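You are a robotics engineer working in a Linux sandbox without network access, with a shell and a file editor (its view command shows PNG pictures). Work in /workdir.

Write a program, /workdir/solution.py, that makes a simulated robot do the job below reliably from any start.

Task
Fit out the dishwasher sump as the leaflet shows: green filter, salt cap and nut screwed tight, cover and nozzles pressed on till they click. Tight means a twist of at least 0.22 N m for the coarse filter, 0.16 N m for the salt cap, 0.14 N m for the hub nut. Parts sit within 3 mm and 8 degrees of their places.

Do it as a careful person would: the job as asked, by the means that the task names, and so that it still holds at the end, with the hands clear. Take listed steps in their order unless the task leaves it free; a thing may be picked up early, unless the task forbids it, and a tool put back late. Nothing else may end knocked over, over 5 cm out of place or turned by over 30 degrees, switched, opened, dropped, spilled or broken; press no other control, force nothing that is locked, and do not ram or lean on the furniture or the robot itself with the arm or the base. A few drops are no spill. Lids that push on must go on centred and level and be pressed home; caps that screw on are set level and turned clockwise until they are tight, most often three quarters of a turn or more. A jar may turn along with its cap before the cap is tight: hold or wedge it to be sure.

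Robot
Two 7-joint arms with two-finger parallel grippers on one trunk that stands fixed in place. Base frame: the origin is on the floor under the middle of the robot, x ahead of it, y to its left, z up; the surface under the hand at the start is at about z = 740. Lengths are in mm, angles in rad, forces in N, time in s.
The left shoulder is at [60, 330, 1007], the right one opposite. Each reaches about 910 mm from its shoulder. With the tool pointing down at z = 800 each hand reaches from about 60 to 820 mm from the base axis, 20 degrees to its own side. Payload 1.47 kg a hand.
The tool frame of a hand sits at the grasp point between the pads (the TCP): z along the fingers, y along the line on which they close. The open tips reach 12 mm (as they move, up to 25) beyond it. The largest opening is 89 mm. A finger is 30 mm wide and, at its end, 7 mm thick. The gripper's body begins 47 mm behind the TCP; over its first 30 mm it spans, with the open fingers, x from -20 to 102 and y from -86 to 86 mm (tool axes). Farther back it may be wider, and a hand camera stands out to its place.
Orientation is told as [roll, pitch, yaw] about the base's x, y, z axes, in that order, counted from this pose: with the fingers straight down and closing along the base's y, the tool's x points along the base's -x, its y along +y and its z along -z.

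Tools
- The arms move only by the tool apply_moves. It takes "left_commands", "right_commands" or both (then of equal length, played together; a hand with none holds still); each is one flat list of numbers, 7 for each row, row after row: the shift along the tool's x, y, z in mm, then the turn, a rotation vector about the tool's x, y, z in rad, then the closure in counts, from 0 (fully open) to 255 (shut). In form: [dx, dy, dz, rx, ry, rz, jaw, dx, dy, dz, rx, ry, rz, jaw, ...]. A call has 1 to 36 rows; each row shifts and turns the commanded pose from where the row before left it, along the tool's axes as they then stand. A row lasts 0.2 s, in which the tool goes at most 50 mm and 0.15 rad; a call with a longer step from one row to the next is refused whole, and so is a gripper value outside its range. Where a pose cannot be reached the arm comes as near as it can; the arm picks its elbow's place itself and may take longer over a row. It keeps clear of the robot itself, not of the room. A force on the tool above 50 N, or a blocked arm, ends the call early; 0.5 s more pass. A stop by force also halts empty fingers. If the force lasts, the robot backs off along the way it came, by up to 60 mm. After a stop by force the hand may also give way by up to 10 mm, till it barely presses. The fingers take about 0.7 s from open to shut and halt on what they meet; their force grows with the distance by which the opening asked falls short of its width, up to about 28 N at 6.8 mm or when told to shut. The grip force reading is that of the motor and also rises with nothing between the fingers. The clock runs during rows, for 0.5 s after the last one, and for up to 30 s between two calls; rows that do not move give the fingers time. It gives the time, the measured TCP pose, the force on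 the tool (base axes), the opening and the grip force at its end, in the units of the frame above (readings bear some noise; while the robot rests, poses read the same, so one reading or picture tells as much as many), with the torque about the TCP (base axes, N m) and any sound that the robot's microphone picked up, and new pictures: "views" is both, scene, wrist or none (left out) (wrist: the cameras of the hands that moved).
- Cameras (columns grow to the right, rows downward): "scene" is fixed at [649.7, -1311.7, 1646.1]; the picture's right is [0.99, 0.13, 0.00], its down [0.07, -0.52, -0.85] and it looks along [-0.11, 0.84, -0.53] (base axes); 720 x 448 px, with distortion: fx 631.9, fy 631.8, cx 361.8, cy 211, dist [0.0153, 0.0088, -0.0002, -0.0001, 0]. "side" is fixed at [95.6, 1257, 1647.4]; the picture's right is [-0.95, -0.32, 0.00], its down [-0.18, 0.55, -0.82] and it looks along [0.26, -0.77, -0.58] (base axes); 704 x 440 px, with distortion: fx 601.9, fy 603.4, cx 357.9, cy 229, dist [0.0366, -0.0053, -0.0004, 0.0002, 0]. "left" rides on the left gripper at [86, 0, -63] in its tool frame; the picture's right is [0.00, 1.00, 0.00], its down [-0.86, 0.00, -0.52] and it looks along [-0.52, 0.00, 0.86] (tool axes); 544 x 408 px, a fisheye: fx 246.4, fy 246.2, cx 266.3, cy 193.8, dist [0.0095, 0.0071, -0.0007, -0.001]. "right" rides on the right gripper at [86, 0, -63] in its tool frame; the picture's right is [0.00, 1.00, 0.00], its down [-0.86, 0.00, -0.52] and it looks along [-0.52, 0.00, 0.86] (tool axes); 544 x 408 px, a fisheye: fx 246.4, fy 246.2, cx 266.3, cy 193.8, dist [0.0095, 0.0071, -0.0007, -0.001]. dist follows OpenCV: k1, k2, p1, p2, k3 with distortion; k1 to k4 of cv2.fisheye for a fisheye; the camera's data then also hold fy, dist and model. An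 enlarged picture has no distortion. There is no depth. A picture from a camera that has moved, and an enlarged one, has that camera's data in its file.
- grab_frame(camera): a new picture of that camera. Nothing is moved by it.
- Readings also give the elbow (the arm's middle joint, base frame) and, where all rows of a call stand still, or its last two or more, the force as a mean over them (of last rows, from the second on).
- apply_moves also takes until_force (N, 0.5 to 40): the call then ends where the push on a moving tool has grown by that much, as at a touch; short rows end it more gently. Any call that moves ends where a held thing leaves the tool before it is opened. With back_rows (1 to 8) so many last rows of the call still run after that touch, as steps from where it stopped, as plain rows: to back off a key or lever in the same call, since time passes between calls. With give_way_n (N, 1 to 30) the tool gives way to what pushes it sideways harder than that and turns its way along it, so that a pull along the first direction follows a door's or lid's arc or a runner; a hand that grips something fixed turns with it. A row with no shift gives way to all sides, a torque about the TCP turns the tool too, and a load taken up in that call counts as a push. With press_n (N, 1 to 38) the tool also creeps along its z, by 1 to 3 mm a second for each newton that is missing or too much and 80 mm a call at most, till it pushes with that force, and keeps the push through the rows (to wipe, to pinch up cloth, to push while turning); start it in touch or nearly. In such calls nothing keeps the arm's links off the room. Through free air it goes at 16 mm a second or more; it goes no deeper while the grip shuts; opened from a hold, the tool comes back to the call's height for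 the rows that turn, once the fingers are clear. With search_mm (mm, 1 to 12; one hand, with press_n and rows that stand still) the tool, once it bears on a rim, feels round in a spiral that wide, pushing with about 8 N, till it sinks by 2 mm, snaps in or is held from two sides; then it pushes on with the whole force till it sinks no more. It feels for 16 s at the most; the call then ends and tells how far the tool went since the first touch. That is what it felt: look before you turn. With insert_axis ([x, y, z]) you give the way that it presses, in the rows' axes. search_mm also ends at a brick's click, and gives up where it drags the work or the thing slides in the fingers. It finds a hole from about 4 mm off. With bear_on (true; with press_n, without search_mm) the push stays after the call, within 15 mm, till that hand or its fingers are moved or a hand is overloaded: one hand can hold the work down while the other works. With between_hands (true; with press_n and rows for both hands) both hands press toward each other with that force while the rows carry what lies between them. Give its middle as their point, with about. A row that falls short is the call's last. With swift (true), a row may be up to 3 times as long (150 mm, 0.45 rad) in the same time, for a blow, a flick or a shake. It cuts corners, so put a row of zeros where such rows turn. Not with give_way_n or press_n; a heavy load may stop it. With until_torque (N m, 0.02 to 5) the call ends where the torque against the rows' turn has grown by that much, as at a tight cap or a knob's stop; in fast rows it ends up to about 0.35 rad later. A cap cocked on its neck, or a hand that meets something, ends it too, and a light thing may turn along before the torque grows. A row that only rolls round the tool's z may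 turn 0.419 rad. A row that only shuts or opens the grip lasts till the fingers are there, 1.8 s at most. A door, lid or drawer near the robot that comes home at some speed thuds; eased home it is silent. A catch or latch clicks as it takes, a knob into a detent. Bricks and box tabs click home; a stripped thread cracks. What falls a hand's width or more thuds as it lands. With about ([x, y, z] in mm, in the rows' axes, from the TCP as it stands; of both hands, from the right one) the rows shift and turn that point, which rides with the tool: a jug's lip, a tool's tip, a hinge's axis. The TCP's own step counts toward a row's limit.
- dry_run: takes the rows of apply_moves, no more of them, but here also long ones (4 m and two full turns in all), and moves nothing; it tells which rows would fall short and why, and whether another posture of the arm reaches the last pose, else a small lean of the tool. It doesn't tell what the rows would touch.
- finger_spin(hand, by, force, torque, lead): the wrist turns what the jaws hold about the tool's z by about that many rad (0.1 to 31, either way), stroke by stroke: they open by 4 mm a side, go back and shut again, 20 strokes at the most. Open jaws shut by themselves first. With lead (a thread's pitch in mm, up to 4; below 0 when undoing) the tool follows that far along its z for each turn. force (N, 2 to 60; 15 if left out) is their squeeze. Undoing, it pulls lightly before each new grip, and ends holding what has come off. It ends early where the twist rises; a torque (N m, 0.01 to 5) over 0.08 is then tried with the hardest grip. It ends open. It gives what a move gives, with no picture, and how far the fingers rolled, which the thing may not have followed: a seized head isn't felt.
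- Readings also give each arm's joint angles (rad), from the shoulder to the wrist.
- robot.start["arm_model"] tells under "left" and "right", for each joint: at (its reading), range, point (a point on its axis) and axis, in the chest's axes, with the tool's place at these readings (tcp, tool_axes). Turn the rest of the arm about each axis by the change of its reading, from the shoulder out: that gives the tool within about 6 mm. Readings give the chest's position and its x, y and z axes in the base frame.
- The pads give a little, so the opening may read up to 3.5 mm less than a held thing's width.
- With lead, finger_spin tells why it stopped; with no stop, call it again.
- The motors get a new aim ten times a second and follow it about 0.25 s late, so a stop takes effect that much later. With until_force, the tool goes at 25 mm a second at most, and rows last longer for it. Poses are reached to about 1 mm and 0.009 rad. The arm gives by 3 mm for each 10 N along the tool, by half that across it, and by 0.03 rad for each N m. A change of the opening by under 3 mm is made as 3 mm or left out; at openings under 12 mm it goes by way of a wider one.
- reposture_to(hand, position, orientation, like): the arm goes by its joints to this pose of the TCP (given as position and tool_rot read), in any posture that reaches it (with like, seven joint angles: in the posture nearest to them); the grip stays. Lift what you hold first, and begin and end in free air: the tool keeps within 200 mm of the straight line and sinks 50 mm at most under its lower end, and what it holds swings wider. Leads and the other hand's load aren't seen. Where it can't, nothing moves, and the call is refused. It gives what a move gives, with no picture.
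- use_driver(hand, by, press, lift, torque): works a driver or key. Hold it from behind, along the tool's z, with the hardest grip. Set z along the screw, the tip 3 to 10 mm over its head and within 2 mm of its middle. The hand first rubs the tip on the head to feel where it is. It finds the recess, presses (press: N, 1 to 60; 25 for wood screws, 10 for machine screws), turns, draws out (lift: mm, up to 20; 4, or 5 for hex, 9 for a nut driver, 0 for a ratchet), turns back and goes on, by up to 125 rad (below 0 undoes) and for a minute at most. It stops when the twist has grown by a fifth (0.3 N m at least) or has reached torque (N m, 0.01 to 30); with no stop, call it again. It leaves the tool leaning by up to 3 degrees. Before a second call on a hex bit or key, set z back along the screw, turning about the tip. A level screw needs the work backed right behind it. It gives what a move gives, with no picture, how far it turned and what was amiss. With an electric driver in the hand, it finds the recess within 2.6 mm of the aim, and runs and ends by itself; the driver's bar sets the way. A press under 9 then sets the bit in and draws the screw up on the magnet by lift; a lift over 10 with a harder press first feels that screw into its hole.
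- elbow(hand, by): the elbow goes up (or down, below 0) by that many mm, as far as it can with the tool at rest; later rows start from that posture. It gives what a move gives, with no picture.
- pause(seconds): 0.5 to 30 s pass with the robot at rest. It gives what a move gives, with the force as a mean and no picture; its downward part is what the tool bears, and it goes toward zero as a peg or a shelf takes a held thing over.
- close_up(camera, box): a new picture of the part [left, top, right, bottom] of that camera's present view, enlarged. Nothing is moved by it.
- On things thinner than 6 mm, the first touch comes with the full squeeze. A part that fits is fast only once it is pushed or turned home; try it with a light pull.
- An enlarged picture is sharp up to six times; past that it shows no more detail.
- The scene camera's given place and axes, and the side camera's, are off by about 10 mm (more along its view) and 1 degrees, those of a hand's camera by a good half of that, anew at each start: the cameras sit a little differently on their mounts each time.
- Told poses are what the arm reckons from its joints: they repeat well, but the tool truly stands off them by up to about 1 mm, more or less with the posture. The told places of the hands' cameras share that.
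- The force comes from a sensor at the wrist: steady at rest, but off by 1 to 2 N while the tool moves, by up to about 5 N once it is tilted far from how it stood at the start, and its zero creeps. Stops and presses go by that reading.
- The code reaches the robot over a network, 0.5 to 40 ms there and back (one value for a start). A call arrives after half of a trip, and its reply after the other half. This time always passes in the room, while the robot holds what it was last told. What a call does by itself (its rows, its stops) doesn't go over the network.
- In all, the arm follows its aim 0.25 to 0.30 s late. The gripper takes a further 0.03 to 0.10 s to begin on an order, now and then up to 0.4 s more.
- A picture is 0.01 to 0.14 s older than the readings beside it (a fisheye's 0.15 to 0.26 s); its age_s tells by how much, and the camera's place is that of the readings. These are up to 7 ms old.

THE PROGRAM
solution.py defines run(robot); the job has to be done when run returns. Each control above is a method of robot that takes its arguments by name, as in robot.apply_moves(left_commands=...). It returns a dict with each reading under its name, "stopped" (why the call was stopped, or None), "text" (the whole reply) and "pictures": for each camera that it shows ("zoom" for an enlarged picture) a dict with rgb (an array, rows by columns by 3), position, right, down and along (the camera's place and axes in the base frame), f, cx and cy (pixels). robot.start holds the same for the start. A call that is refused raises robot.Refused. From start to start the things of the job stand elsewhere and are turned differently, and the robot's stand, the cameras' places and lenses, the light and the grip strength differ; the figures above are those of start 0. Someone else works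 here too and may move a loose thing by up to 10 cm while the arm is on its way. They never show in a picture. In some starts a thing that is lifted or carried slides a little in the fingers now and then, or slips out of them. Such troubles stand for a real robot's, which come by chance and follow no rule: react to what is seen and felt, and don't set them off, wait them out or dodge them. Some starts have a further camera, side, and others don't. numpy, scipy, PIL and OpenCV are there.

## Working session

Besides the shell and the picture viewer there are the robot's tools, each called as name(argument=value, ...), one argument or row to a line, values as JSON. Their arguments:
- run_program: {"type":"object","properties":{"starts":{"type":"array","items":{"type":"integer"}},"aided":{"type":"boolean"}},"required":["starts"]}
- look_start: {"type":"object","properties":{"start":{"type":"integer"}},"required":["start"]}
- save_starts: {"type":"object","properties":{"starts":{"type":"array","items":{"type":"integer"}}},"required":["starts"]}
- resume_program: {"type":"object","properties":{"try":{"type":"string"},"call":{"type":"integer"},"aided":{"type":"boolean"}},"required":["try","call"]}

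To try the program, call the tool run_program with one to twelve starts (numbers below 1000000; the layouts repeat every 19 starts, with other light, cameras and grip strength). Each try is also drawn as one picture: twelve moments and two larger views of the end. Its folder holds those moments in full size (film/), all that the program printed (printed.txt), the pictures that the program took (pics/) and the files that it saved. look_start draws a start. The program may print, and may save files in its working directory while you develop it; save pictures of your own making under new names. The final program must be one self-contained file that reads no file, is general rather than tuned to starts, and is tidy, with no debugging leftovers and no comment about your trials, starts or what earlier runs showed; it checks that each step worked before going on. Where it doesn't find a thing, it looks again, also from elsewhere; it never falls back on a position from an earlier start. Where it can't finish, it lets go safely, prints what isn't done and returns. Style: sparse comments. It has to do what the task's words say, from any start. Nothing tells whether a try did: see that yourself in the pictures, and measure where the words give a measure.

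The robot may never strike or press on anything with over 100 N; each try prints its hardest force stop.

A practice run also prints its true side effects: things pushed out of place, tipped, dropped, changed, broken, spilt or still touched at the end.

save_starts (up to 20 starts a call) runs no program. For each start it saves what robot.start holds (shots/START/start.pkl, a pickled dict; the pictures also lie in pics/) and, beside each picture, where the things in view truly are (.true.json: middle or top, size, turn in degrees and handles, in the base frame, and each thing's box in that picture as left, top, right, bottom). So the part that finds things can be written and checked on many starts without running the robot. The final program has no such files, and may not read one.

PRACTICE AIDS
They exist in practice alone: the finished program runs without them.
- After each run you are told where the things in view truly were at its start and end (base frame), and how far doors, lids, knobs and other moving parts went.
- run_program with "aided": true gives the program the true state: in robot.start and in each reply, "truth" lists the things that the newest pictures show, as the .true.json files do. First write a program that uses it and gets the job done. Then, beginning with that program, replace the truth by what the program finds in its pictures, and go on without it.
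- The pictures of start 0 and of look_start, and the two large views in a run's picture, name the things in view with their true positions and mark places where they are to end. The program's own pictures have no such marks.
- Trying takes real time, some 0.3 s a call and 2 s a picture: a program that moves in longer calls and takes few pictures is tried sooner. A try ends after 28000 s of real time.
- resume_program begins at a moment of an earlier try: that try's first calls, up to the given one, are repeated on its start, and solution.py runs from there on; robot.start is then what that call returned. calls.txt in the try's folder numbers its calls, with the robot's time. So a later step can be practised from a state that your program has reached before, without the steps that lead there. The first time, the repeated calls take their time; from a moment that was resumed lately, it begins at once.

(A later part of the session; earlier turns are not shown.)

run_program(
  starts=[213,214,215,216,217,218,219,220],
)

```text
start 213: the program ran to its end; ended at 1647 s after 1309 calls; force stops 0; side effects: none; picture: runs/077_start213/film.png
truly, at the start (base frame, mm): dishwasher sump middle [648.0, -87.0, 805.0], turned 177.0 degrees; pump impeller middle [439.0, 283.0, 755.0], turned -3.0 degrees; check valve middle [468.0, -29.0, 754.0], turned -166.0 degrees; sieve plate middle [713.0, 146.0, 761.0], turned -13.0 degrees; fine filter middle [573.0, 345.0, 778.0], turned 39.0 degrees; bearing ring middle [630.0, -395.0, 757.0], turned -90.0 degrees; spare spray arm middle [619.0, -485.0, 756.0], turned 0.0 degrees; pump cover middle [439.0, 64.0, 752.0], turned -15.0 degrees; coarse filter middle [598.0, 220.0, 778.0], turned 70.0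 degrees; salt cap middle [695.0, 352.0, 754.0], turned 46.0 degrees; hub nut middle [475.0, -576.0, 748.0], turned 154.0 degrees; orange nozzle middle [444.0, -237.0, 749.0], turned 27.0 degrees; teal nozzle middle [441.0, -100.0, 749.0], turned 92.0 degrees; teal nozzle middle [654.0, -279.0, 757.0], turned -154.0 degrees; teal nozzle middle [483.0, -74.0, 749.0], turned -167.0 degrees; teal nozzle middle [413.0, -145.0, 749.0], turned -10.0 degrees
truly, at the end (base frame, mm): dishwasher sump middle [648.0, -87.0, 805.0], turned 177.0 degrees; pump impeller middle [614.0, -42.0, 810.0], turned -49.0 degrees; check valve middle [559.0, -39.0, 804.0], turned -176.0 degrees; sieve plate middle [703.0, -78.0, 809.0], turned -3.0 degrees; fine filter middle [703.0, -78.0, 784.0], turned -23.0 degrees; bearing ring middle [644.0, -147.0, 842.0], turned -65.0 degrees; spare spray arm middle [644.0, -147.0, 853.0], turned -4.0 degrees; pump cover middle [615.0, -42.0, 813.0], turned -13.0 degrees; coarse filter middle [704.0, -78.0, 804.0], turned 177.0 degrees; salt cap middle [563.0, -136.0, 809.0], turned 159.0 degrees; hub nut middle [644.0, -147.0, 870.0], turned 23.0 degrees; orange nozzle middle [779.0, -157.0, 863.0], turned -109.0 degrees; teal nozzle middle [739.0, -154.0, 863.0], turned -102.0 degrees; teal nozzle middle [589.0, -144.0, 863.0], turned 152.0 degrees; teal nozzle middle [699.0, -151.0, 863.0], turned -101.0 degrees; teal nozzle middle [549.0, -141.0, 863.0], turned -100.0 degrees
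The salt cap is tight at 0.27 N m.
The coarse filter is tight at 0.44 N m.
The hub nut is tight at 0.24 N m.

start 214: the program ran to its end; ended at 1726 s after 1321 calls; force stops 0; side effects: none; picture: runs/077_start214/film.png
truly, at the start (base frame, mm): dishwasher sump middle [399.0, -78.0, 805.0], turned -90.0 degrees; pump impeller middle [576.0, -69.0, 750.0], turned 153.0 degrees; check valve middle [468.0, -234.0, 754.0], turned 6.0 degrees; sieve plate middle [582.0, 319.0, 759.0], turned 35.0 degrees; fine filter middle [419.0, 428.0, 770.0], turned 2.0 degrees; bearing ring middle [418.0, -443.0, 757.0], turned -89.0 degrees; spare spray arm middle [396.0, -612.0, 753.0], turned -166.0 degrees; pump cover middle [296.0, 165.0, 760.0], turned 19.0 degrees; coarse filter middle [354.0, 244.0, 778.0], turned -20.0 degrees; salt cap middle [263.0, 361.0, 757.0], turned 174.0 degrees; hub nut middle [258.0, -307.0, 753.0], turned 127.0 degrees; orange nozzle middle [244.0, -201.0, 749.0], turned 161.0 degrees; teal nozzle middle [212.0, -366.0, 749.0], turned 141.0 degrees; teal nozzle middle [418.0, -519.0, 757.0], turned 48.0 degrees; teal nozzle middle [361.0, -246.0, 749.0], turned -1.0 degrees; teal nozzle middle [267.0, -102.0, 749.0], turned 8.0 degrees
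truly, at the end (base frame, mm): dishwasher sump middle [398.0, -78.0, 805.0], turned -90.0 degrees; pump impeller middle [355.0, -114.0, 810.0], turned 163.0 degrees; check valve middle [356.0, -170.0, 804.0], turned 21.0 degrees; sieve plate middle [385.0, -23.0, 809.0], turned -90.0 degrees; fine filter middle [385.0, -23.0, 784.0], turned -58.0 degrees; bearing ring middle [458.0, -77.0, 842.0], turned -40.0 degrees; spare spray arm middle [459.0, -78.0, 853.0], turned -90.0 degrees; pump cover middle [356.0, -114.0, 813.0], turned -12.0 degrees; coarse filter middle [385.0, -23.0, 804.0], turned 90.0 degrees; salt cap middle [453.0, -159.0, 809.0], turned -64.0 degrees; hub nut middle [458.0, -77.0, 870.0], turned -40.0 degrees; orange nozzle middle [458.0, 57.0, 863.0], turned 135.0 degrees; teal nozzle middle [459.0, -173.0, 863.0], turned -151.0 degrees; teal nozzle middle [458.0, 17.0, 864.0], turned 111.0 degrees; teal nozzle middle [458.0, -23.0, 863.0], turned 162.0 degrees; teal nozzle middle [459.0, -133.0, 863.0], turned -147.0 degrees
The salt cap is tight at 0.26 N m.
The coarse filter is tight at 0.49 N m.
The hub nut is tight at 0.25 N m.

start 215: the program ran to its end; ended at 1754 s after 1388 calls; force stops 0; side effects: none; picture: runs/077_start215/film.png
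truly, at the start (base frame, mm): dishwasher sump middle [440.0, -11.0, 805.0], turned 85.0 degrees; pump impeller middle [471.0, 487.0, 756.0], turned 67.0 degrees; check valve middle [361.0, 217.0, 762.0], turned 139.0 degrees; sieve plate middle [492.0, 381.0, 764.0], turned -87.0 degrees; fine filter middle [288.0, 180.0, 774.0], turned 97.0 degrees; bearing ring middle [427.0, -297.0, 757.0], turned -89.0 degrees; spare spray arm middle [373.0, -450.0, 755.0], turned 142.0 degrees; pump cover middle [267.0, 67.0, 752.0], turned -143.0 degrees; coarse filter middle [381.0, 376.0, 778.0], turned -53.0 degrees; salt cap middle [240.0, 284.0, 757.0], turned 134.0 degrees; hub nut middle [253.0, -5.0, 748.0], turned -72.0 degrees; orange nozzle middle [383.0, -237.0, 757.0], turned -110.0 degrees; teal nozzle middle [314.0, -303.0, 757.0], turned 48.0 degrees; teal nozzle middle [263.0, -251.0, 757.0], turned 159.0 degrees; teal nozzle middle [479.0, -255.0, 757.0], turned -118.0 degrees; teal nozzle middle [520.0, -206.0, 757.0], turned 162.0 degrees
truly, at the end (base frame, mm): dishwasher sump middle [440.0, -10.0, 805.0], turned 86.0 degrees; pump impeller middle [485.0, 22.0, 810.0], turned -18.0 degrees; check valve middle [490.0, 78.0, 804.0], turned 134.0 degrees; sieve plate middle [449.0, -66.0, 809.0], turned -95.0 degrees; fine filter middle [449.0, -66.0, 784.0], turned 98.0 degrees; bearing ring middle [381.0, -6.0, 842.0], turned -51.0 degrees; spare spray arm middle [381.0, -6.0, 853.0], turned -95.0 degrees; pump cover middle [486.0, 22.0, 813.0], turned -130.0 degrees; coarse filter middle [449.0, -66.0, 804.0], turned -95.0 degrees; salt cap middle [393.0, 76.0, 809.0], turned -19.0 degrees; hub nut middle [380.0, -6.0, 870.0], turned 96.0 degrees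; orange nozzle middle [369.0, -140.0, 864.0], turned -125.0 degrees; teal nozzle middle [372.0, -100.0, 864.0], turned -96.0 degrees; teal nozzle middle [385.0, 49.0, 863.0], turned 138.0 degrees; teal nozzle middle [376.0, -61.0, 863.0], turned 150.0 degrees; teal nozzle middle [389.0, 88.0, 863.0], turned 69.0 degrees
Setback: the teal nozzle slipped from the fingers.
The salt cap is tight at 0.29 N m.
The coarse filter is tight at 0.48 N m.
The hub nut is tight at 0.25 N m.

start 216: the program ran to its end; ended at 1775 s after 1399 calls; force stops 0; side effects: none; picture: runs/077_start216/film.png
truly, at the start (base frame, mm): dishwasher sump middle [606.0, 50.0, 805.0], turned 91.0 degrees; pump impeller middle [595.0, 298.0, 758.0], turned -17.0 degrees; check valve middle [664.0, 232.0, 754.0], turned 5.0 degrees; sieve plate middle [705.0, 449.0, 764.0], turned 76.0 degrees; fine filter middle [538.0, 539.0, 778.0], turned -95.0 degrees; bearing ring middle [610.0, -255.0, 757.0], turned -90.0 degrees; spare spray arm middle [671.0, -345.0, 756.0], turned -6.0 degrees; pump cover middle [440.0, 449.0, 758.0], turned -34.0 degrees; coarse filter middle [587.0, 404.0, 778.0], turned -96.0 degrees; salt cap middle [520.0, 336.0, 757.0], turned 83.0 degrees; hub nut middle [743.0, 118.0, 748.0], turned -84.0 degrees; orange nozzle middle [571.0, -439.0, 749.0], turned 123.0 degrees; teal nozzle middle [608.0, -151.0, 757.0], turned 148.0 degrees; teal nozzle middle [744.0, -109.0, 749.0], turned -14.0 degrees; teal nozzle middle [523.0, -412.0, 749.0], turned 103.0 degrees; teal nozzle middle [403.0, -272.0, 749.0], turned -180.0 degrees
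truly, at the end (base frame, mm): dishwasher sump middle [606.0, 51.0, 805.0], turned 91.0 degrees; pump impeller middle [649.0, 87.0, 810.0], turned -41.0 degrees; check valve middle [648.0, 143.0, 804.0], turned -175.0 degrees; sieve plate middle [620.0, -4.0, 809.0], turned 91.0 degrees; fine filter middle [620.0, -4.0, 784.0], turned -176.0 degrees; bearing ring middle [546.0, 50.0, 842.0], turned -60.0 degrees; spare spray arm middle [546.0, 50.0, 853.0], turned 91.0 degrees; pump cover middle [649.0, 87.0, 813.0], turned -96.0 degrees; coarse filter middle [620.0, -4.0, 804.0], turned -89.0 degrees; salt cap middle [551.0, 132.0, 809.0], turned -113.0 degrees; hub nut middle [546.0, 50.0, 870.0], turned 110.0 degrees; orange nozzle middle [547.0, -85.0, 863.0], turned -98.0 degrees; teal nozzle middle [547.0, -45.0, 863.0], turned 148.0 degrees; teal nozzle middle [545.0, 105.0, 863.0], turned 166.0 degrees; teal nozzle middle [545.0, 145.0, 863.0], turned 159.0 degrees; teal nozzle middle [546.0, -5.0, 863.0], turned 173.0 degrees
Setback: the check valve slipped from the fingers.
The salt cap is tight at 0.28 N m.
The coarse filter is tight at 0.43 N m.
The hub nut is tight at 0.24 N m.

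start 217: the program ran to its end; ended at 1529 s after 1250 calls; force stops 0; side effects: none; picture: runs/077_start217/film.png
truly, at the start (base frame, mm): dishwasher sump middle [470.0, 61.0, 805.0], turned -30.0 degrees; pump impeller middle [464.0, 265.0, 758.0], turned 159.0 degrees; check valve middle [278.0, 89.0, 754.0], turned -99.0 degrees; sieve plate middle [656.0, 372.0, 754.0], turned 54.0 degrees; fine filter middle [393.0, 577.0, 770.0], turned -76.0 degrees; bearing ring middle [463.0, -274.0, 757.0], turned -87.0 degrees; spare spray arm middle [442.0, -405.0, 756.0], turned -7.0 degrees; pump cover middle [281.0, 257.0, 757.0], turned -165.0 degrees; coarse filter middle [430.0, 375.0, 778.0], turned -90.0 degrees; salt cap middle [306.0, 480.0, 757.0], turned -166.0 degrees; hub nut middle [492.0, -164.0, 756.0], turned 153.0 degrees; orange nozzle middle [367.0, -142.0, 749.0], turned 178.0 degrees; teal nozzle middle [258.0, -183.0, 749.0], turned 26.0 degrees; teal nozzle middle [343.0, -227.0, 757.0], turned -162.0 degrees; teal nozzle middle [264.0, -257.0, 749.0], turned 123.0 degrees; teal nozzle middle [257.0, -39.0, 749.0], turned -32.0 degrees
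truly, at the end (base frame, mm): dishwasher sump middle [470.0, 61.0, 805.0], turned -30.0 degrees; pump impeller middle [480.0, 6.0, 810.0], turned 128.0 degrees; check valve middle [528.0, -22.0, 804.0], turned -90.0 degrees; sieve plate middle [416.0, 77.0, 809.0], turned -30.0 degrees; fine filter middle [416.0, 77.0, 784.0], turned -146.0 degrees; bearing ring middle [499.0, 113.0, 842.0], turned -50.0 degrees; spare spray arm middle [499.0, 114.0, 853.0], turned -30.0 degrees; pump cover middle [480.0, 6.0, 813.0], turned 153.0 degrees; coarse filter middle [416.0, 77.0, 804.0], turned -31.0 degrees; salt cap middle [568.0, 68.0, 809.0], turned -44.0 degrees; hub nut middle [500.0, 113.0, 870.0], turned -3.0 degrees; orange nozzle middle [382.0, 180.0, 863.0], turned 79.0 degrees; teal nozzle middle [417.0, 160.0, 863.0], turned 54.0 degrees; teal nozzle middle [451.0, 141.0, 863.0], turned -53.0 degrees; teal nozzle middle [582.0, 67.0, 863.0], turned 80.0 degrees; teal nozzle middle [547.0, 86.0, 863.0], turned 44.0 degrees
The salt cap is tight at 0.26 N m.
The coarse filter is tight at 0.58 N m.
The hub nut is tight at 0.36 N m.
Setback: the spray arm was not seen.

start 218: the program ran to its end; ended at 1654 s after 1318 calls; force stops 0; side effects: none; picture: runs/077_start218/film.png
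truly, at the start (base frame, mm): dishwasher sump middle [527.0, 148.0, 805.0], turned -91.0 degrees; pump impeller middle [631.0, 321.0, 758.0], turned -99.0 degrees; check valve middle [469.0, 315.0, 762.0], turned -139.0 degrees; sieve plate middle [677.0, 499.0, 757.0], turned -97.0 degrees; fine filter middle [475.0, 576.0, 776.0], turned 67.0 degrees; bearing ring middle [525.0, -200.0, 757.0], turned -90.0 degrees; spare spray arm middle [602.0, -411.0, 748.0], turned 169.0 degrees; pump cover middle [380.0, 366.0, 760.0], turned -145.0 degrees; coarse filter middle [443.0, 452.0, 778.0], turned -94.0 degrees; salt cap middle [353.0, 479.0, 757.0], turned 119.0 degrees; hub nut middle [431.0, -24.0, 748.0], turned 24.0 degrees; orange nozzle middle [342.0, -202.0, 749.0], turned 179.0 degrees; teal nozzle middle [367.0, 65.0, 749.0], turned 112.0 degrees; teal nozzle middle [365.0, 28.0, 749.0], turned -92.0 degrees; teal nozzle middle [488.0, -156.0, 757.0], turned -171.0 degrees; teal nozzle middle [448.0, -265.0, 757.0], turned -157.0 degrees
truly, at the end (base frame, mm): dishwasher sump middle [528.0, 149.0, 805.0], turned -91.0 degrees; pump impeller middle [484.0, 114.0, 810.0], turned -126.0 degrees; check valve middle [483.0, 58.0, 804.0], turned -171.0 degrees; sieve plate middle [516.0, 204.0, 809.0], turned -91.0 degrees; fine filter middle [515.0, 204.0, 784.0], turned 67.0 degrees; bearing ring middle [587.0, 147.0, 842.0], turned -62.0 degrees; spare spray arm middle [588.0, 147.0, 853.0], turned -91.0 degrees; pump cover middle [484.0, 113.0, 813.0], turned -175.0 degrees; coarse filter middle [516.0, 204.0, 804.0], turned 88.0 degrees; salt cap middle [580.0, 65.0, 809.0], turned -124.0 degrees; hub nut middle [588.0, 147.0, 870.0], turned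 -125.0 degrees; orange nozzle middle [590.0, 282.0, 863.0], turned 107.0 degrees; teal nozzle middle [589.0, 202.0, 863.0], turned 174.0 degrees; teal nozzle middle [587.0, 92.0, 863.0], turned -166.0 degrees; teal nozzle middle [586.0, 52.0, 863.0], turned -137.0 degrees; teal nozzle middle [590.0, 242.0, 863.0], turned 52.0 degrees
The salt cap is tight at 0.25 N m.
Setback: the sieve plate slipped from the fingers.
The coarse filter is tight at 0.44 N m.
The hub nut is tight at 0.22 N m.

start 219: the program ran to its end; ended at 1720 s after 1342 calls; force stops 0; side effects: none; picture: runs/077_start219/film.png
truly, at the start (base frame, mm): dishwasher sump middle [475.0, -26.0, 805.0], turned -5.0 degrees; pump impeller middle [685.0, 194.0, 750.0], turned 170.0 degrees; check valve middle [533.0, 177.0, 762.0], turned 11.0 degrees; sieve plate middle [441.0, 384.0, 757.0], turned -29.0 degrees; fine filter middle [302.0, 412.0, 775.0], turned 109.0 degrees; bearing ring middle [481.0, -338.0, 757.0], turned -89.0 degrees; spare spray arm middle [472.0, -428.0, 756.0], turned 1.0 degrees; pump cover middle [569.0, 301.0, 760.0], turned -149.0 degrees; coarse filter middle [419.0, 260.0, 778.0], turned -93.0 degrees; salt cap middle [268.0, 262.0, 755.0], turned 120.0 degrees; hub nut middle [299.0, -156.0, 748.0], turned -162.0 degrees; orange nozzle middle [573.0, -260.0, 757.0], turned 19.0 degrees; teal nozzle middle [291.0, -33.0, 749.0], turned 122.0 degrees; teal nozzle middle [440.0, -528.0, 749.0], turned 61.0 degrees; teal nozzle middle [546.0, -515.0, 749.0], turned -16.0 degrees; teal nozzle middle [561.0, -366.0, 757.0], turned -124.0 degrees
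truly, at the end (base frame, mm): dishwasher sump middle [475.0, -25.0, 805.0], turned -5.0 degrees; pump impeller middle [506.0, -71.0, 810.0], turned 141.0 degrees; check valve middle [562.0, -77.0, 804.0], turned -7.0 degrees; sieve plate middle [419.0, -33.0, 809.0], turned -5.0 degrees; fine filter middle [419.0, -32.0, 784.0], turned -23.0 degrees; bearing ring middle [480.0, 34.0, 842.0], turned -51.0 degrees; spare spray arm middle [480.0, 34.0, 853.0], turned -6.0 degrees; pump cover middle [506.0, -72.0, 813.0], turned 174.0 degrees; coarse filter middle [419.0, -33.0, 804.0], turned -8.0 degrees; salt cap middle [562.0, 21.0, 809.0], turned -98.0 degrees; hub nut middle [480.0, 34.0, 870.0], turned 55.0 degrees; orange nozzle middle [347.0, 48.0, 864.0], turned 170.0 degrees; teal nozzle middle [426.0, 39.0, 863.0], turned -149.0 degrees; teal nozzle middle [575.0, 24.0, 863.0], turned 91.0 degrees; teal nozzle middle [386.0, 44.0, 863.0], turned 41.0 degrees; teal nozzle middle [535.0, 28.0, 863.0], turned 73.0 degrees
The salt cap is tight at 0.22 N m.
Setback: the fine filter slipped in the fingers.
The coarse filter is tight at 0.55 N m.
The hub nut is tight at 0.26 N m.

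start 220: the program ran to its end; ended at 1696 s after 1352 calls; force stops 0; side effects: none; picture: runs/077_start220/film.png
truly, at the start (base frame, mm): dishwasher sump middle [537.0, -77.0, 805.0], turned -87.0 degrees; pump impeller middle [695.0, 170.0, 750.0], turned 98.0 degrees; check valve middle [309.0, 334.0, 751.0], turned 70.0 degrees; sieve plate middle [600.0, 260.0, 764.0], turned -90.0 degrees; fine filter middle [423.0, 424.0, 770.0], turned -125.0 degrees; bearing ring middle [531.0, -426.0, 757.0], turned -89.0 degrees; spare spray arm middle [562.0, -543.0, 756.0], turned 172.0 degrees; pump cover middle [587.0, 374.0, 758.0], turned -111.0 degrees; coarse filter middle [498.0, 245.0, 778.0], turned -99.0 degrees; salt cap middle [371.0, 189.0, 757.0], turned -167.0 degrees; hub nut middle [465.0, -260.0, 748.0], turned 93.0 degrees; orange nozzle middle [386.0, -203.0, 749.0], turned -105.0 degrees; teal nozzle middle [603.0, -415.0, 757.0], turned -12.0 degrees; teal nozzle middle [323.0, -490.0, 749.0], turned 102.0 degrees; teal nozzle middle [560.0, -260.0, 749.0], turned -37.0 degrees; teal nozzle middle [332.0, -156.0, 749.0], turned -180.0 degrees
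truly, at the end (base frame, mm): dishwasher sump middle [537.0, -77.0, 805.0], turned -87.0 degrees; pump impeller middle [496.0, -115.0, 810.0], turned 67.0 degrees; check valve middle [499.0, -171.0, 804.0], turned -101.0 degrees; sieve plate middle [521.0, -22.0, 809.0], turned 93.0 degrees; fine filter middle [521.0, -22.0, 784.0], turned -175.0 degrees; bearing ring middle [597.0, -73.0, 842.0], turned -50.0 degrees; spare spray arm middle [597.0, -73.0, 853.0], turned -87.0 degrees; pump cover middle [496.0, -115.0, 813.0], turned -179.0 degrees; coarse filter middle [521.0, -22.0, 804.0], turned -87.0 degrees; salt cap middle [595.0, -156.0, 809.0], turned -40.0 degrees; hub nut middle [597.0, -73.0, 870.0], turned -71.0 degrees; orange nozzle middle [590.0, 61.0, 863.0], turned 76.0 degrees; teal nozzle middle [592.0, 22.0, 863.0], turned 137.0 degrees; teal nozzle middle [602.0, -168.0, 863.0], turned -125.0 degrees; teal nozzle middle [594.0, -18.0, 863.0], turned 164.0 degrees; teal nozzle middle [600.0, -128.0, 863.0], turned -166.0 degrees
Setback: the check valve slipped from the fingers.
The salt cap is tight at 0.26 N m.
The coarse filter is tight at 0.47 N m.
The hub nut is tight at 0.36 N m.
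```

```bash
cd /workdir; cmp solution.py keep/final_077.py && echo same; wc solution.py; cat dev/config.json; ls
```

```text
same
  2130  13616 111677 solution.py
{}
__pycache__
build.sh
dev
keep
mk.sh
pics
py
runs
shots
solution.py
src
start0
```

run_program(
  starts=[222,223,224,225,226,227,228,229],
)

```text
start 222: the program ran to its end; ended at 1735 s after 1321 calls; force stops 0; side effects: none; picture: runs/078_start222/film.png
truly, at the start (base frame, mm): dishwasher sump middle [600.0, -16.0, 805.0], turned 14.0 degrees; pump impeller middle [465.0, 155.0, 750.0], turned 134.0 degrees; check valve middle [665.0, 307.0, 762.0], turned 123.0 degrees; sieve plate middle [754.0, 489.0, 759.0], turned 28.0 degrees; fine filter middle [604.0, 533.0, 774.0], turned 160.0 degrees; bearing ring middle [610.0, -305.0, 757.0], turned -90.0 degrees; spare spray arm middle [547.0, -459.0, 754.0], turned 166.0 degrees; pump cover middle [641.0, 179.0, 752.0], turned 52.0 degrees; coarse filter middle [613.0, 372.0, 778.0], turned -92.0 degrees; salt cap middle [482.0, 390.0, 757.0], turned -124.0 degrees; hub nut middle [697.0, -225.0, 756.0], turned 108.0 degrees; orange nozzle middle [623.0, -256.0, 757.0], turned -25.0 degrees; teal nozzle middle [483.0, -190.0, 757.0], turned -155.0 degrees; teal nozzle middle [519.0, -362.0, 757.0], turned 50.0 degrees; teal nozzle middle [637.0, -365.0, 757.0], turned 137.0 degrees; teal nozzle middle [428.0, 40.0, 749.0], turned 83.0 degrees
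truly, at the end (base frame, mm): dishwasher sump middle [599.0, -21.0, 805.0], turned 17.0 degrees; pump impeller middle [646.0, -51.0, 810.0], turned 106.0 degrees; check valve middle [700.0, -35.0, 804.0], turned 104.0 degrees; sieve plate middle [550.0, -49.0, 809.0], turned 17.0 degrees; fine filter middle [551.0, -49.0, 784.0], turned 94.0 degrees; bearing ring middle [581.0, 37.0, 842.0], turned -57.0 degrees; spare spray arm middle [582.0, 36.0, 853.0], turned -163.0 degrees; pump cover middle [647.0, -51.0, 813.0], turned 42.0 degrees; coarse filter middle [551.0, -49.0, 804.0], turned 17.0 degrees; salt cap middle [662.0, 55.0, 809.0], turned 58.0 degrees; hub nut middle [582.0, 37.0, 870.0], turned -42.0 degrees; orange nozzle middle [453.0, -3.0, 863.0], turned 123.0 degrees; teal nozzle middle [673.0, 64.0, 863.0], turned 87.0 degrees; teal nozzle middle [491.0, 9.0, 863.0], turned -103.0 degrees; teal nozzle middle [634.0, 52.0, 863.0], turned 60.0 degrees; teal nozzle middle [529.0, 20.0, 863.0], turned -89.0 degrees
The salt cap is tight at 0.29 N m.
The coarse filter is tight at 0.41 N m.
The hub nut is tight at 0.25 N m.

start 223: the program ran to its end; ended at 1642 s after 1306 calls; force stops 0; side effects: none; picture: runs/078_start223/film.png
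truly, at the start (base frame, mm): dishwasher sump middle [464.0, 68.0, 805.0], turned -123.0 degrees; pump impeller middle [352.0, 459.0, 758.0], turned 151.0 degrees; check valve middle [483.0, 282.0, 762.0], turned 68.0 degrees; sieve plate middle [648.0, 470.0, 760.0], turned -131.0 degrees; fine filter middle [481.0, 538.0, 776.0], turned 14.0 degrees; bearing ring middle [508.0, -260.0, 757.0], turned -89.0 degrees; spare spray arm middle [588.0, -392.0, 756.0], turned -5.0 degrees; pump cover middle [620.0, 308.0, 760.0], turned 134.0 degrees; coarse filter middle [451.0, 379.0, 778.0], turned -170.0 degrees; salt cap middle [363.0, 341.0, 757.0], turned -44.0 degrees; hub nut middle [620.0, -167.0, 756.0], turned -79.0 degrees; orange nozzle middle [312.0, -297.0, 749.0], turned -31.0 degrees; teal nozzle middle [474.0, -94.0, 749.0], turned 145.0 degrees; teal nozzle middle [400.0, -340.0, 757.0], turned -93.0 degrees; teal nozzle middle [496.0, -323.0, 757.0], turned -15.0 degrees; teal nozzle middle [467.0, -186.0, 757.0], turned 62.0 degrees
truly, at the end (base frame, mm): dishwasher sump middle [464.0, 67.0, 805.0], turned -123.0 degrees; pump impeller middle [408.0, 60.0, 810.0], turned 97.0 degrees; check valve middle [378.0, 13.0, 804.0], turned 32.0 degrees; sieve plate middle [483.0, 120.0, 809.0], turned -123.0 degrees; fine filter middle [483.0, 120.0, 784.0], turned -59.0 degrees; bearing ring middle [514.0, 34.0, 842.0], turned -60.0 degrees; spare spray arm middle [514.0, 34.0, 853.0], turned 57.0 degrees; pump cover middle [408.0, 60.0, 813.0], turned 100.0 degrees; coarse filter middle [483.0, 120.0, 804.0], turned -123.0 degrees; salt cap middle [465.0, -31.0, 809.0], turned 122.0 degrees; hub nut middle [514.0, 34.0, 870.0], turned 129.0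 degrees; orange nozzle middle [588.0, 147.0, 863.0], turned -84.0 degrees; teal nozzle middle [544.0, 80.0, 863.0], turned -32.0 degrees; teal nozzle middle [566.0, 114.0, 863.0], turned 137.0 degrees; teal nozzle middle [462.0, -45.0, 863.0], turned -8.0 degrees; teal nozzle middle [484.0, -12.0, 863.0], turned -62.0 degrees
The salt cap is tight at 0.25 N m.
The coarse filter is tight at 0.44 N m.
The hub nut is tight at 0.23 N m.

start 224: the program ran to its end; ended at 1594 s after 1286 calls; force stops 0; side effects: none; picture: runs/078_start224/film.png
truly, at the start (base frame, mm): dishwasher sump middle [515.0, 110.0, 805.0], turned -90.0 degrees; pump impeller middle [718.0, 425.0, 750.0], turned 128.0 degrees; check valve middle [647.0, 165.0, 754.0], turned 161.0 degrees; sieve plate middle [520.0, 566.0, 756.0], turned -88.0 degrees; fine filter middle [317.0, 547.0, 774.0], turned 86.0 degrees; bearing ring middle [506.0, -197.0, 757.0], turned -88.0 degrees; spare spray arm middle [563.0, -366.0, 754.0], turned -137.0 degrees; pump cover middle [470.0, 310.0, 760.0], turned -81.0 degrees; coarse filter middle [478.0, 419.0, 778.0], turned -89.0 degrees; salt cap middle [564.0, 370.0, 757.0], turned 92.0 degrees; hub nut middle [335.0, -73.0, 753.0], turned 88.0 degrees; orange nozzle middle [558.0, -108.0, 757.0], turned -9.0 degrees; teal nozzle middle [512.0, -130.0, 757.0], turned -132.0 degrees; teal nozzle middle [365.0, 79.0, 749.0], turned -162.0 degrees; teal nozzle middle [327.0, -234.0, 749.0], turned -43.0 degrees; teal nozzle middle [387.0, 116.0, 749.0], turned 72.0 degrees
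truly, at the end (base frame, mm): dishwasher sump middle [515.0, 109.0, 805.0], turned -90.0 degrees; pump impeller middle [473.0, 74.0, 810.0], turned 84.0 degrees; check valve middle [472.0, 18.0, 804.0], turned 143.0 degrees; sieve plate middle [502.0, 165.0, 809.0], turned -90.0 degrees; fine filter middle [502.0, 164.0, 784.0], turned 13.0 degrees; bearing ring middle [575.0, 109.0, 842.0], turned -62.0 degrees; spare spray arm middle [575.0, 109.0, 853.0], turned -90.0 degrees; pump cover middle [472.0, 73.0, 813.0], turned -109.0 degrees; coarse filter middle [502.0, 164.0, 804.0], turned -91.0 degrees; salt cap middle [569.0, 28.0, 809.0], turned -113.0 degrees; hub nut middle [575.0, 110.0, 870.0], turned -124.0 degrees; orange nozzle middle [575.0, 244.0, 863.0], turned 37.0 degrees; teal nozzle middle [575.0, 15.0, 863.0], turned -107.0 degrees; teal nozzle middle [575.0, 54.0, 863.0], turned -164.0 degrees; teal nozzle middle [575.0, 204.0, 863.0], turned 96.0 degrees; teal nozzle middle [575.0, 164.0, 863.0], turned -156.0 degrees
The salt cap is tight at 0.25 N m.
The coarse filter is tight at 0.43 N m.
The hub nut is tight at 0.36 N m.

start 225: the program ran to its end; ended at 1641 s after 1273 calls; force stops 0; side effects: none; picture: runs/078_start225/film.png
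truly, at the start (base frame, mm): dishwasher sump middle [589.0, -73.0, 805.0], turned -112.0 degrees; pump impeller middle [647.0, 227.0, 758.0], turned 93.0 degrees; check valve middle [738.0, 162.0, 754.0], turned -77.0 degrees; sieve plate middle [567.0, 407.0, 756.0], turned -161.0 degrees; fine filter middle [399.0, 411.0, 775.0], turned -85.0 degrees; bearing ring middle [576.0, -421.0, 757.0], turned -92.0 degrees; spare spray arm middle [563.0, -510.0, 756.0], turned -2.0 degrees; pump cover middle [409.0, 228.0, 760.0], turned -48.0 degrees; coarse filter middle [557.0, 247.0, 778.0], turned 64.0 degrees; salt cap middle [390.0, -62.0, 749.0], turned -41.0 degrees; hub nut middle [399.0, -417.0, 754.0], turned -78.0 degrees; orange nozzle middle [388.0, -379.0, 749.0], turned -115.0 degrees; teal nozzle middle [472.0, -256.0, 749.0], turned -112.0 degrees; teal nozzle middle [561.0, -261.0, 749.0], turned -160.0 degrees; teal nozzle middle [406.0, -181.0, 749.0], turned 84.0 degrees; teal nozzle middle [467.0, -587.0, 749.0], turned -41.0 degrees
truly, at the end (base frame, mm): dishwasher sump middle [589.0, -73.0, 805.0], turned -112.0 degrees; pump impeller middle [536.0, -91.0, 810.0], turned 55.0 degrees; check valve middle [515.0, -143.0, 804.0], turned -110.0 degrees; sieve plate middle [597.0, -17.0, 809.0], turned -112.0 degrees; fine filter middle [597.0, -18.0, 784.0], turned 177.0 degrees; bearing ring middle [645.0, -95.0, 842.0], turned -59.0 degrees; spare spray arm middle [645.0, -95.0, 853.0], turned 69.0 degrees; pump cover middle [536.0, -91.0, 813.0], turned -68.0 degrees; coarse filter middle [597.0, -18.0, 804.0], turned 69.0 degrees; salt cap middle [609.0, -170.0, 809.0], turned 127.0 degrees; hub nut middle [645.0, -96.0, 870.0],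 turned 100.0 degrees; orange nozzle middle [596.0, -221.0, 863.0], turned -139.0 degrees; teal nozzle middle [665.0, -44.0, 863.0], turned 153.0 degrees; teal nozzle middle [610.0, -183.0, 863.0], turned -100.0 degrees; teal nozzle middle [625.0, -146.0, 863.0], turned 173.0 degrees; teal nozzle middle [680.0, -7.0, 863.0], turned -37.0 degrees
The salt cap is tight at 0.26 N m.
The coarse filter is tight at 0.46 N m.
The hub nut is tight at 0.30 N m.

start 226: the program ran to its end; ended at 1715 s after 1365 calls; force stops 0; side effects: none; picture: runs/078_start226/film.png
truly, at the start (base frame, mm): dishwasher sump middle [560.0, -29.0, 805.0], turned -91.0 degrees; pump impeller middle [610.0, 479.0, 750.0], turned -154.0 degrees; check valve middle [712.0, -49.0, 754.0], turned -129.0 degrees; sieve plate middle [766.0, 266.0, 754.0], turned -159.0 degrees; fine filter middle [456.0, 178.0, 778.0], turned 121.0 degrees; bearing ring middle [573.0, -359.0, 757.0], turned -88.0 degrees; spare spray arm middle [622.0, -488.0, 756.0], turned 178.0 degrees; pump cover middle [576.0, 159.0, 760.0], turned 95.0 degrees; coarse filter middle [546.0, 246.0, 778.0], turned -88.0 degrees; salt cap middle [593.0, 387.0, 756.0], turned 151.0 degrees; hub nut middle [651.0, -380.0, 756.0], turned -30.0 degrees; orange nozzle middle [684.0, -292.0, 757.0], turned -19.0 degrees; teal nozzle middle [694.0, -122.0, 749.0], turned 58.0 degrees; teal nozzle middle [414.0, -226.0, 749.0], turned 10.0 degrees; teal nozzle middle [422.0, -91.0, 749.0], turned 76.0 degrees; teal nozzle middle [460.0, -402.0, 757.0], turned -57.0 degrees
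truly, at the end (base frame, mm): dishwasher sump middle [559.0, -29.0, 805.0], turned -91.0 degrees; pump impeller middle [515.0, -64.0, 810.0], turned 145.0 degrees; check valve middle [514.0, -121.0, 804.0], turned -109.0 degrees; sieve plate middle [547.0, 26.0, 809.0], turned 89.0 degrees; fine filter middle [547.0, 26.0, 784.0], turned 110.0 degrees; bearing ring middle [619.0, -30.0, 842.0], turned -58.0 degrees; spare spray arm middle [620.0, -31.0, 853.0], turned -91.0 degrees; pump cover middle [516.0, -64.0, 813.0], turned 72.0 degrees; coarse filter middle [547.0, 26.0, 804.0], turned -92.0 degrees; salt cap middle [612.0, -112.0, 809.0], turned -121.0 degrees; hub nut middle [619.0, -31.0, 870.0], turned -171.0 degrees; orange nozzle middle [617.0, -165.0, 863.0], turned -97.0 degrees; teal nozzle middle [622.0, 64.0, 863.0], turned 162.0 degrees; teal nozzle middle [621.0, 24.0, 863.0], turned 179.0 degrees; teal nozzle middle [618.0, -85.0, 863.0], turned -169.0 degrees; teal nozzle middle [617.0, -125.0, 863.0], turned 149.0 degrees
The salt cap is tight at 0.28 N m.
The coarse filter is tight at 0.45 N m.
The hub nut is tight at 0.23 N m.

start 227: the program ran to its end; ended at 1752 s after 1353 calls; force stops 0; side effects: none; picture: runs/078_start227/film.png
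truly, at the start (base frame, mm): dishwasher sump middle [598.0, -8.0, 805.0], turned 89.0 degrees; pump impeller middle [418.0, 249.0, 758.0], turned -14.0 degrees; check valve middle [348.0, 119.0, 754.0], turned -82.0 degrees; sieve plate middle [620.0, 384.0, 760.0], turned -115.0 degrees; fine filter middle [466.0, 425.0, 775.0], turned -101.0 degrees; bearing ring middle [573.0, -345.0, 757.0], turned -90.0 degrees; spare spray arm middle [563.0, -435.0, 756.0], turned 0.0 degrees; pump cover middle [762.0, 201.0, 752.0], turned 154.0 degrees; coarse filter middle [492.0, 308.0, 778.0], turned 30.0 degrees; salt cap middle [426.0, 11.0, 749.0], turned 146.0 degrees; hub nut middle [522.0, -564.0, 748.0], turned -63.0 degrees; orange nozzle middle [692.0, -160.0, 749.0], turned -1.0 degrees; teal nozzle middle [380.0, -70.0, 749.0], turned -61.0 degrees; teal nozzle middle [499.0, -175.0, 749.0], turned 116.0 degrees; teal nozzle middle [530.0, -509.0, 749.0], turned -145.0 degrees; teal nozzle middle [636.0, -357.0, 757.0], turned -64.0 degrees
truly, at the end (base frame, mm): dishwasher sump middle [598.0, -8.0, 805.0], turned 89.0 degrees; pump impeller middle [642.0, 27.0, 810.0], turned -23.0 degrees; check valve middle [642.0, 83.0, 804.0], turned -68.0 degrees; sieve plate middle [611.0, -63.0, 809.0], turned -91.0 degrees; fine filter middle [611.0, -63.0, 784.0], turned 140.0 degrees; bearing ring middle [538.0, -7.0, 842.0], turned -52.0 degrees; spare spray arm middle [538.0, -8.0, 853.0], turned 90.0 degrees; pump cover middle [642.0, 27.0, 813.0], turned 140.0 degrees; coarse filter middle [610.0, -64.0, 804.0], turned 88.0 degrees; salt cap middle [545.0, 74.0, 809.0], turned -11.0 degrees; hub nut middle [538.0, -8.0, 870.0], turned -177.0 degrees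; orange nozzle middle [538.0, 127.0, 863.0], turned 176.0 degrees; teal nozzle middle [538.0, 47.0, 863.0], turned 164.0 degrees; teal nozzle middle [538.0, -63.0, 863.0], turned -75.0 degrees; teal nozzle middle [538.0, -102.0, 863.0], turned -90.0 degrees; teal nozzle middle [538.0, 87.0, 863.0], turned 152.0 degrees
The salt cap is tight at 0.25 N m.
The coarse filter is tight at 0.57 N m.
The hub nut is tight at 0.24 N m.
Setback: no free way was found for the right hand.

start 228: the program ran to its end; ended at 1613 s after 1295 calls; force stops 0; side effects: none; picture: runs/078_start228/film.png
truly, at the start (base frame, mm): dishwasher sump middle [515.0, 110.0, 805.0], turned -90.0 degrees; pump impeller middle [676.0, 383.0, 758.0], turned 147.0 degrees; check valve middle [649.0, 221.0, 754.0], turned 51.0 degrees; sieve plate middle [626.0, 493.0, 764.0], turned -82.0 degrees; fine filter middle [508.0, 548.0, 778.0], turned -13.0 degrees; bearing ring middle [524.0, -235.0, 757.0], turned -94.0 degrees; spare spray arm middle [539.0, -348.0, 756.0], turned 16.0 degrees; pump cover middle [529.0, 288.0, 757.0], turned 19.0 degrees; coarse filter middle [499.0, 429.0, 778.0], turned -89.0 degrees; salt cap middle [351.0, 430.0, 756.0], turned 144.0 degrees; hub nut middle [650.0, -142.0, 756.0], turned -112.0 degrees; orange nozzle middle [352.0, -96.0, 749.0], turned 29.0 degrees; teal nozzle middle [444.0, -60.0, 749.0], turned 103.0 degrees; teal nozzle middle [526.0, -45.0, 749.0], turned -3.0 degrees; teal nozzle middle [498.0, -159.0, 757.0], turned -150.0 degrees; teal nozzle middle [378.0, -37.0, 749.0], turned 153.0 degrees
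truly, at the end (base frame, mm): dishwasher sump middle [516.0, 110.0, 805.0], turned -90.0 degrees; pump impeller middle [473.0, 74.0, 810.0], turned 115.0 degrees; check valve middle [473.0, 18.0, 804.0], turned 23.0 degrees; sieve plate middle [503.0, 166.0, 809.0], turned -90.0 degrees; fine filter middle [502.0, 165.0, 784.0], turned -57.0 degrees; bearing ring middle [576.0, 111.0, 842.0], turned -62.0 degrees; spare spray arm middle [575.0, 111.0, 853.0], turned 90.0 degrees; pump cover middle [473.0, 74.0, 813.0], turned 11.0 degrees; coarse filter middle [502.0, 165.0, 804.0], turned -93.0 degrees; salt cap middle [570.0, 28.0, 809.0], turned -132.0 degrees; hub nut middle [576.0, 110.0, 870.0], turned 93.0 degrees; orange nozzle middle [576.0, -24.0, 863.0], turned -100.0 degrees; teal nozzle middle [576.0, 56.0, 863.0], turned -161.0 degrees; teal nozzle middle [575.0, 166.0, 863.0], turned 165.0 degrees; teal nozzle middle [575.0, 205.0, 863.0], turned 149.0 degrees; teal nozzle middle [576.0, 16.0, 863.0], turned -67.0 degrees
The salt cap is tight at 0.25 N m.
The coarse filter is tight at 0.69 N m.
The hub nut is tight at 0.37 N m.

start 229: the program ran to its end; ended at 1639 s after 1322 calls; force stops 0; side effects: none; picture: runs/078_start229/film.png
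truly, at the start (base frame, mm): dishwasher sump middle [488.0, 20.0, 805.0], turned -91.0 degrees; pump impeller middle [498.0, 473.0, 750.0], turned 22.0 degrees; check valve middle [316.0, 219.0, 754.0], turned -4.0 degrees; sieve plate middle [716.0, 309.0, 754.0], turned 23.0 degrees; fine filter middle [394.0, 247.0, 778.0], turned 5.0 degrees; bearing ring middle [510.0, -305.0, 757.0], turned -90.0 degrees; spare spray arm middle [529.0, -436.0, 756.0], turned 169.0 degrees; pump cover middle [589.0, 206.0, 760.0], turned 10.0 degrees; coarse filter middle [494.0, 294.0, 778.0], turned -87.0 degrees; salt cap middle [388.0, 395.0, 757.0], turned 161.0 degrees; hub nut middle [312.0, -202.0, 748.0], turned -100.0 degrees; orange nozzle middle [312.0, -133.0, 749.0], turned -83.0 degrees; teal nozzle middle [433.0, -150.0, 749.0], turned 131.0 degrees; teal nozzle middle [650.0, -90.0, 749.0], turned -58.0 degrees; teal nozzle middle [596.0, -200.0, 757.0], turned -145.0 degrees; teal nozzle middle [453.0, -190.0, 757.0], turned -99.0 degrees
truly, at the end (base frame, mm): dishwasher sump middle [488.0, 20.0, 805.0], turned -91.0 degrees; pump impeller middle [444.0, -15.0, 810.0], turned -34.0 degrees; check valve middle [443.0, -71.0, 804.0], turned -38.0 degrees; sieve plate middle [477.0, 75.0, 809.0], turned -91.0 degrees; fine filter middle [477.0, 75.0, 784.0], turned -13.0 degrees; bearing ring middle [548.0, 19.0, 842.0], turned -56.0 degrees; spare spray arm middle [548.0, 19.0, 853.0], turned -91.0 degrees; pump cover middle [445.0, -15.0, 813.0], turned -16.0 degrees; coarse filter middle [477.0, 75.0, 804.0], turned -92.0 degrees; salt cap middle [541.0, -63.0, 809.0], turned -60.0 degrees; hub nut middle [548.0, 19.0, 870.0], turned 118.0 degrees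; orange nozzle middle [550.0, 153.0, 863.0], turned 83.0 degrees; teal nozzle middle [549.0, 74.0, 863.0], turned -176.0 degrees; teal nozzle middle [550.0, 114.0, 863.0], turned -161.0 degrees; teal nozzle middle [547.0, -76.0, 863.0], turned -139.0 degrees; teal nozzle middle [547.0, -36.0, 863.0], turned -132.0 degrees
The salt cap is tight at 0.26 N m.
The coarse filter is tight at 0.55 N m.
The hub nut is tight at 0.24 N m.
```

```bash
cd /workdir; for s in 222 223 224 225 226 227 228 229; do echo "== $s"; cat runs/078_start$s/printed.txt; done; ls runs/078_start227 runs/078_start227/film
```

```text
== 222
The salt cap is tight at 0.29 N m.
The coarse filter is tight at 0.41 N m.
The hub nut is tight at 0.25 N m.
== 223
The salt cap is tight at 0.25 N m.
The coarse filter is tight at 0.44 N m.
The hub nut is tight at 0.23 N m.
== 224
The salt cap is tight at 0.25 N m.
The coarse filter is tight at 0.43 N m.
The hub nut is tight at 0.36 N m.
== 225
The salt cap is tight at 0.26 N m.
The coarse filter is tight at 0.46 N m.
The hub nut is tight at 0.30 N m.
== 226
The salt cap is tight at 0.28 N m.
The coarse filter is tight at 0.45 N m.
The hub nut is tight at 0.23 N m.
== 227
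The salt cap is tight at 0.25 N m.
The coarse filter is tight at 0.57 N m.
The hub nut is tight at 0.24 N m.
Setback: no free way was found for the right hand.
== 228
The salt cap is tight at 0.25 N m.
The coarse filter is tight at 0.69 N m.
The hub nut is tight at 0.37 N m.
== 229
The salt cap is tight at 0.26 N m.
The coarse filter is tight at 0.55 N m.
The hub nut is tight at 0.24 N m.
runs/078_start227:
calls.txt
film
film.png
pics
printed.txt
solution.py

runs/078_start227/film:
00_0s.png
01_46s.png
02_91s.png
03_178s.png
04_289s.png
05_439s.png
06_603s.png
07_824s.png
08_1018s.png
09_1256s.png
10_1466s.png
11_1752s.png
```

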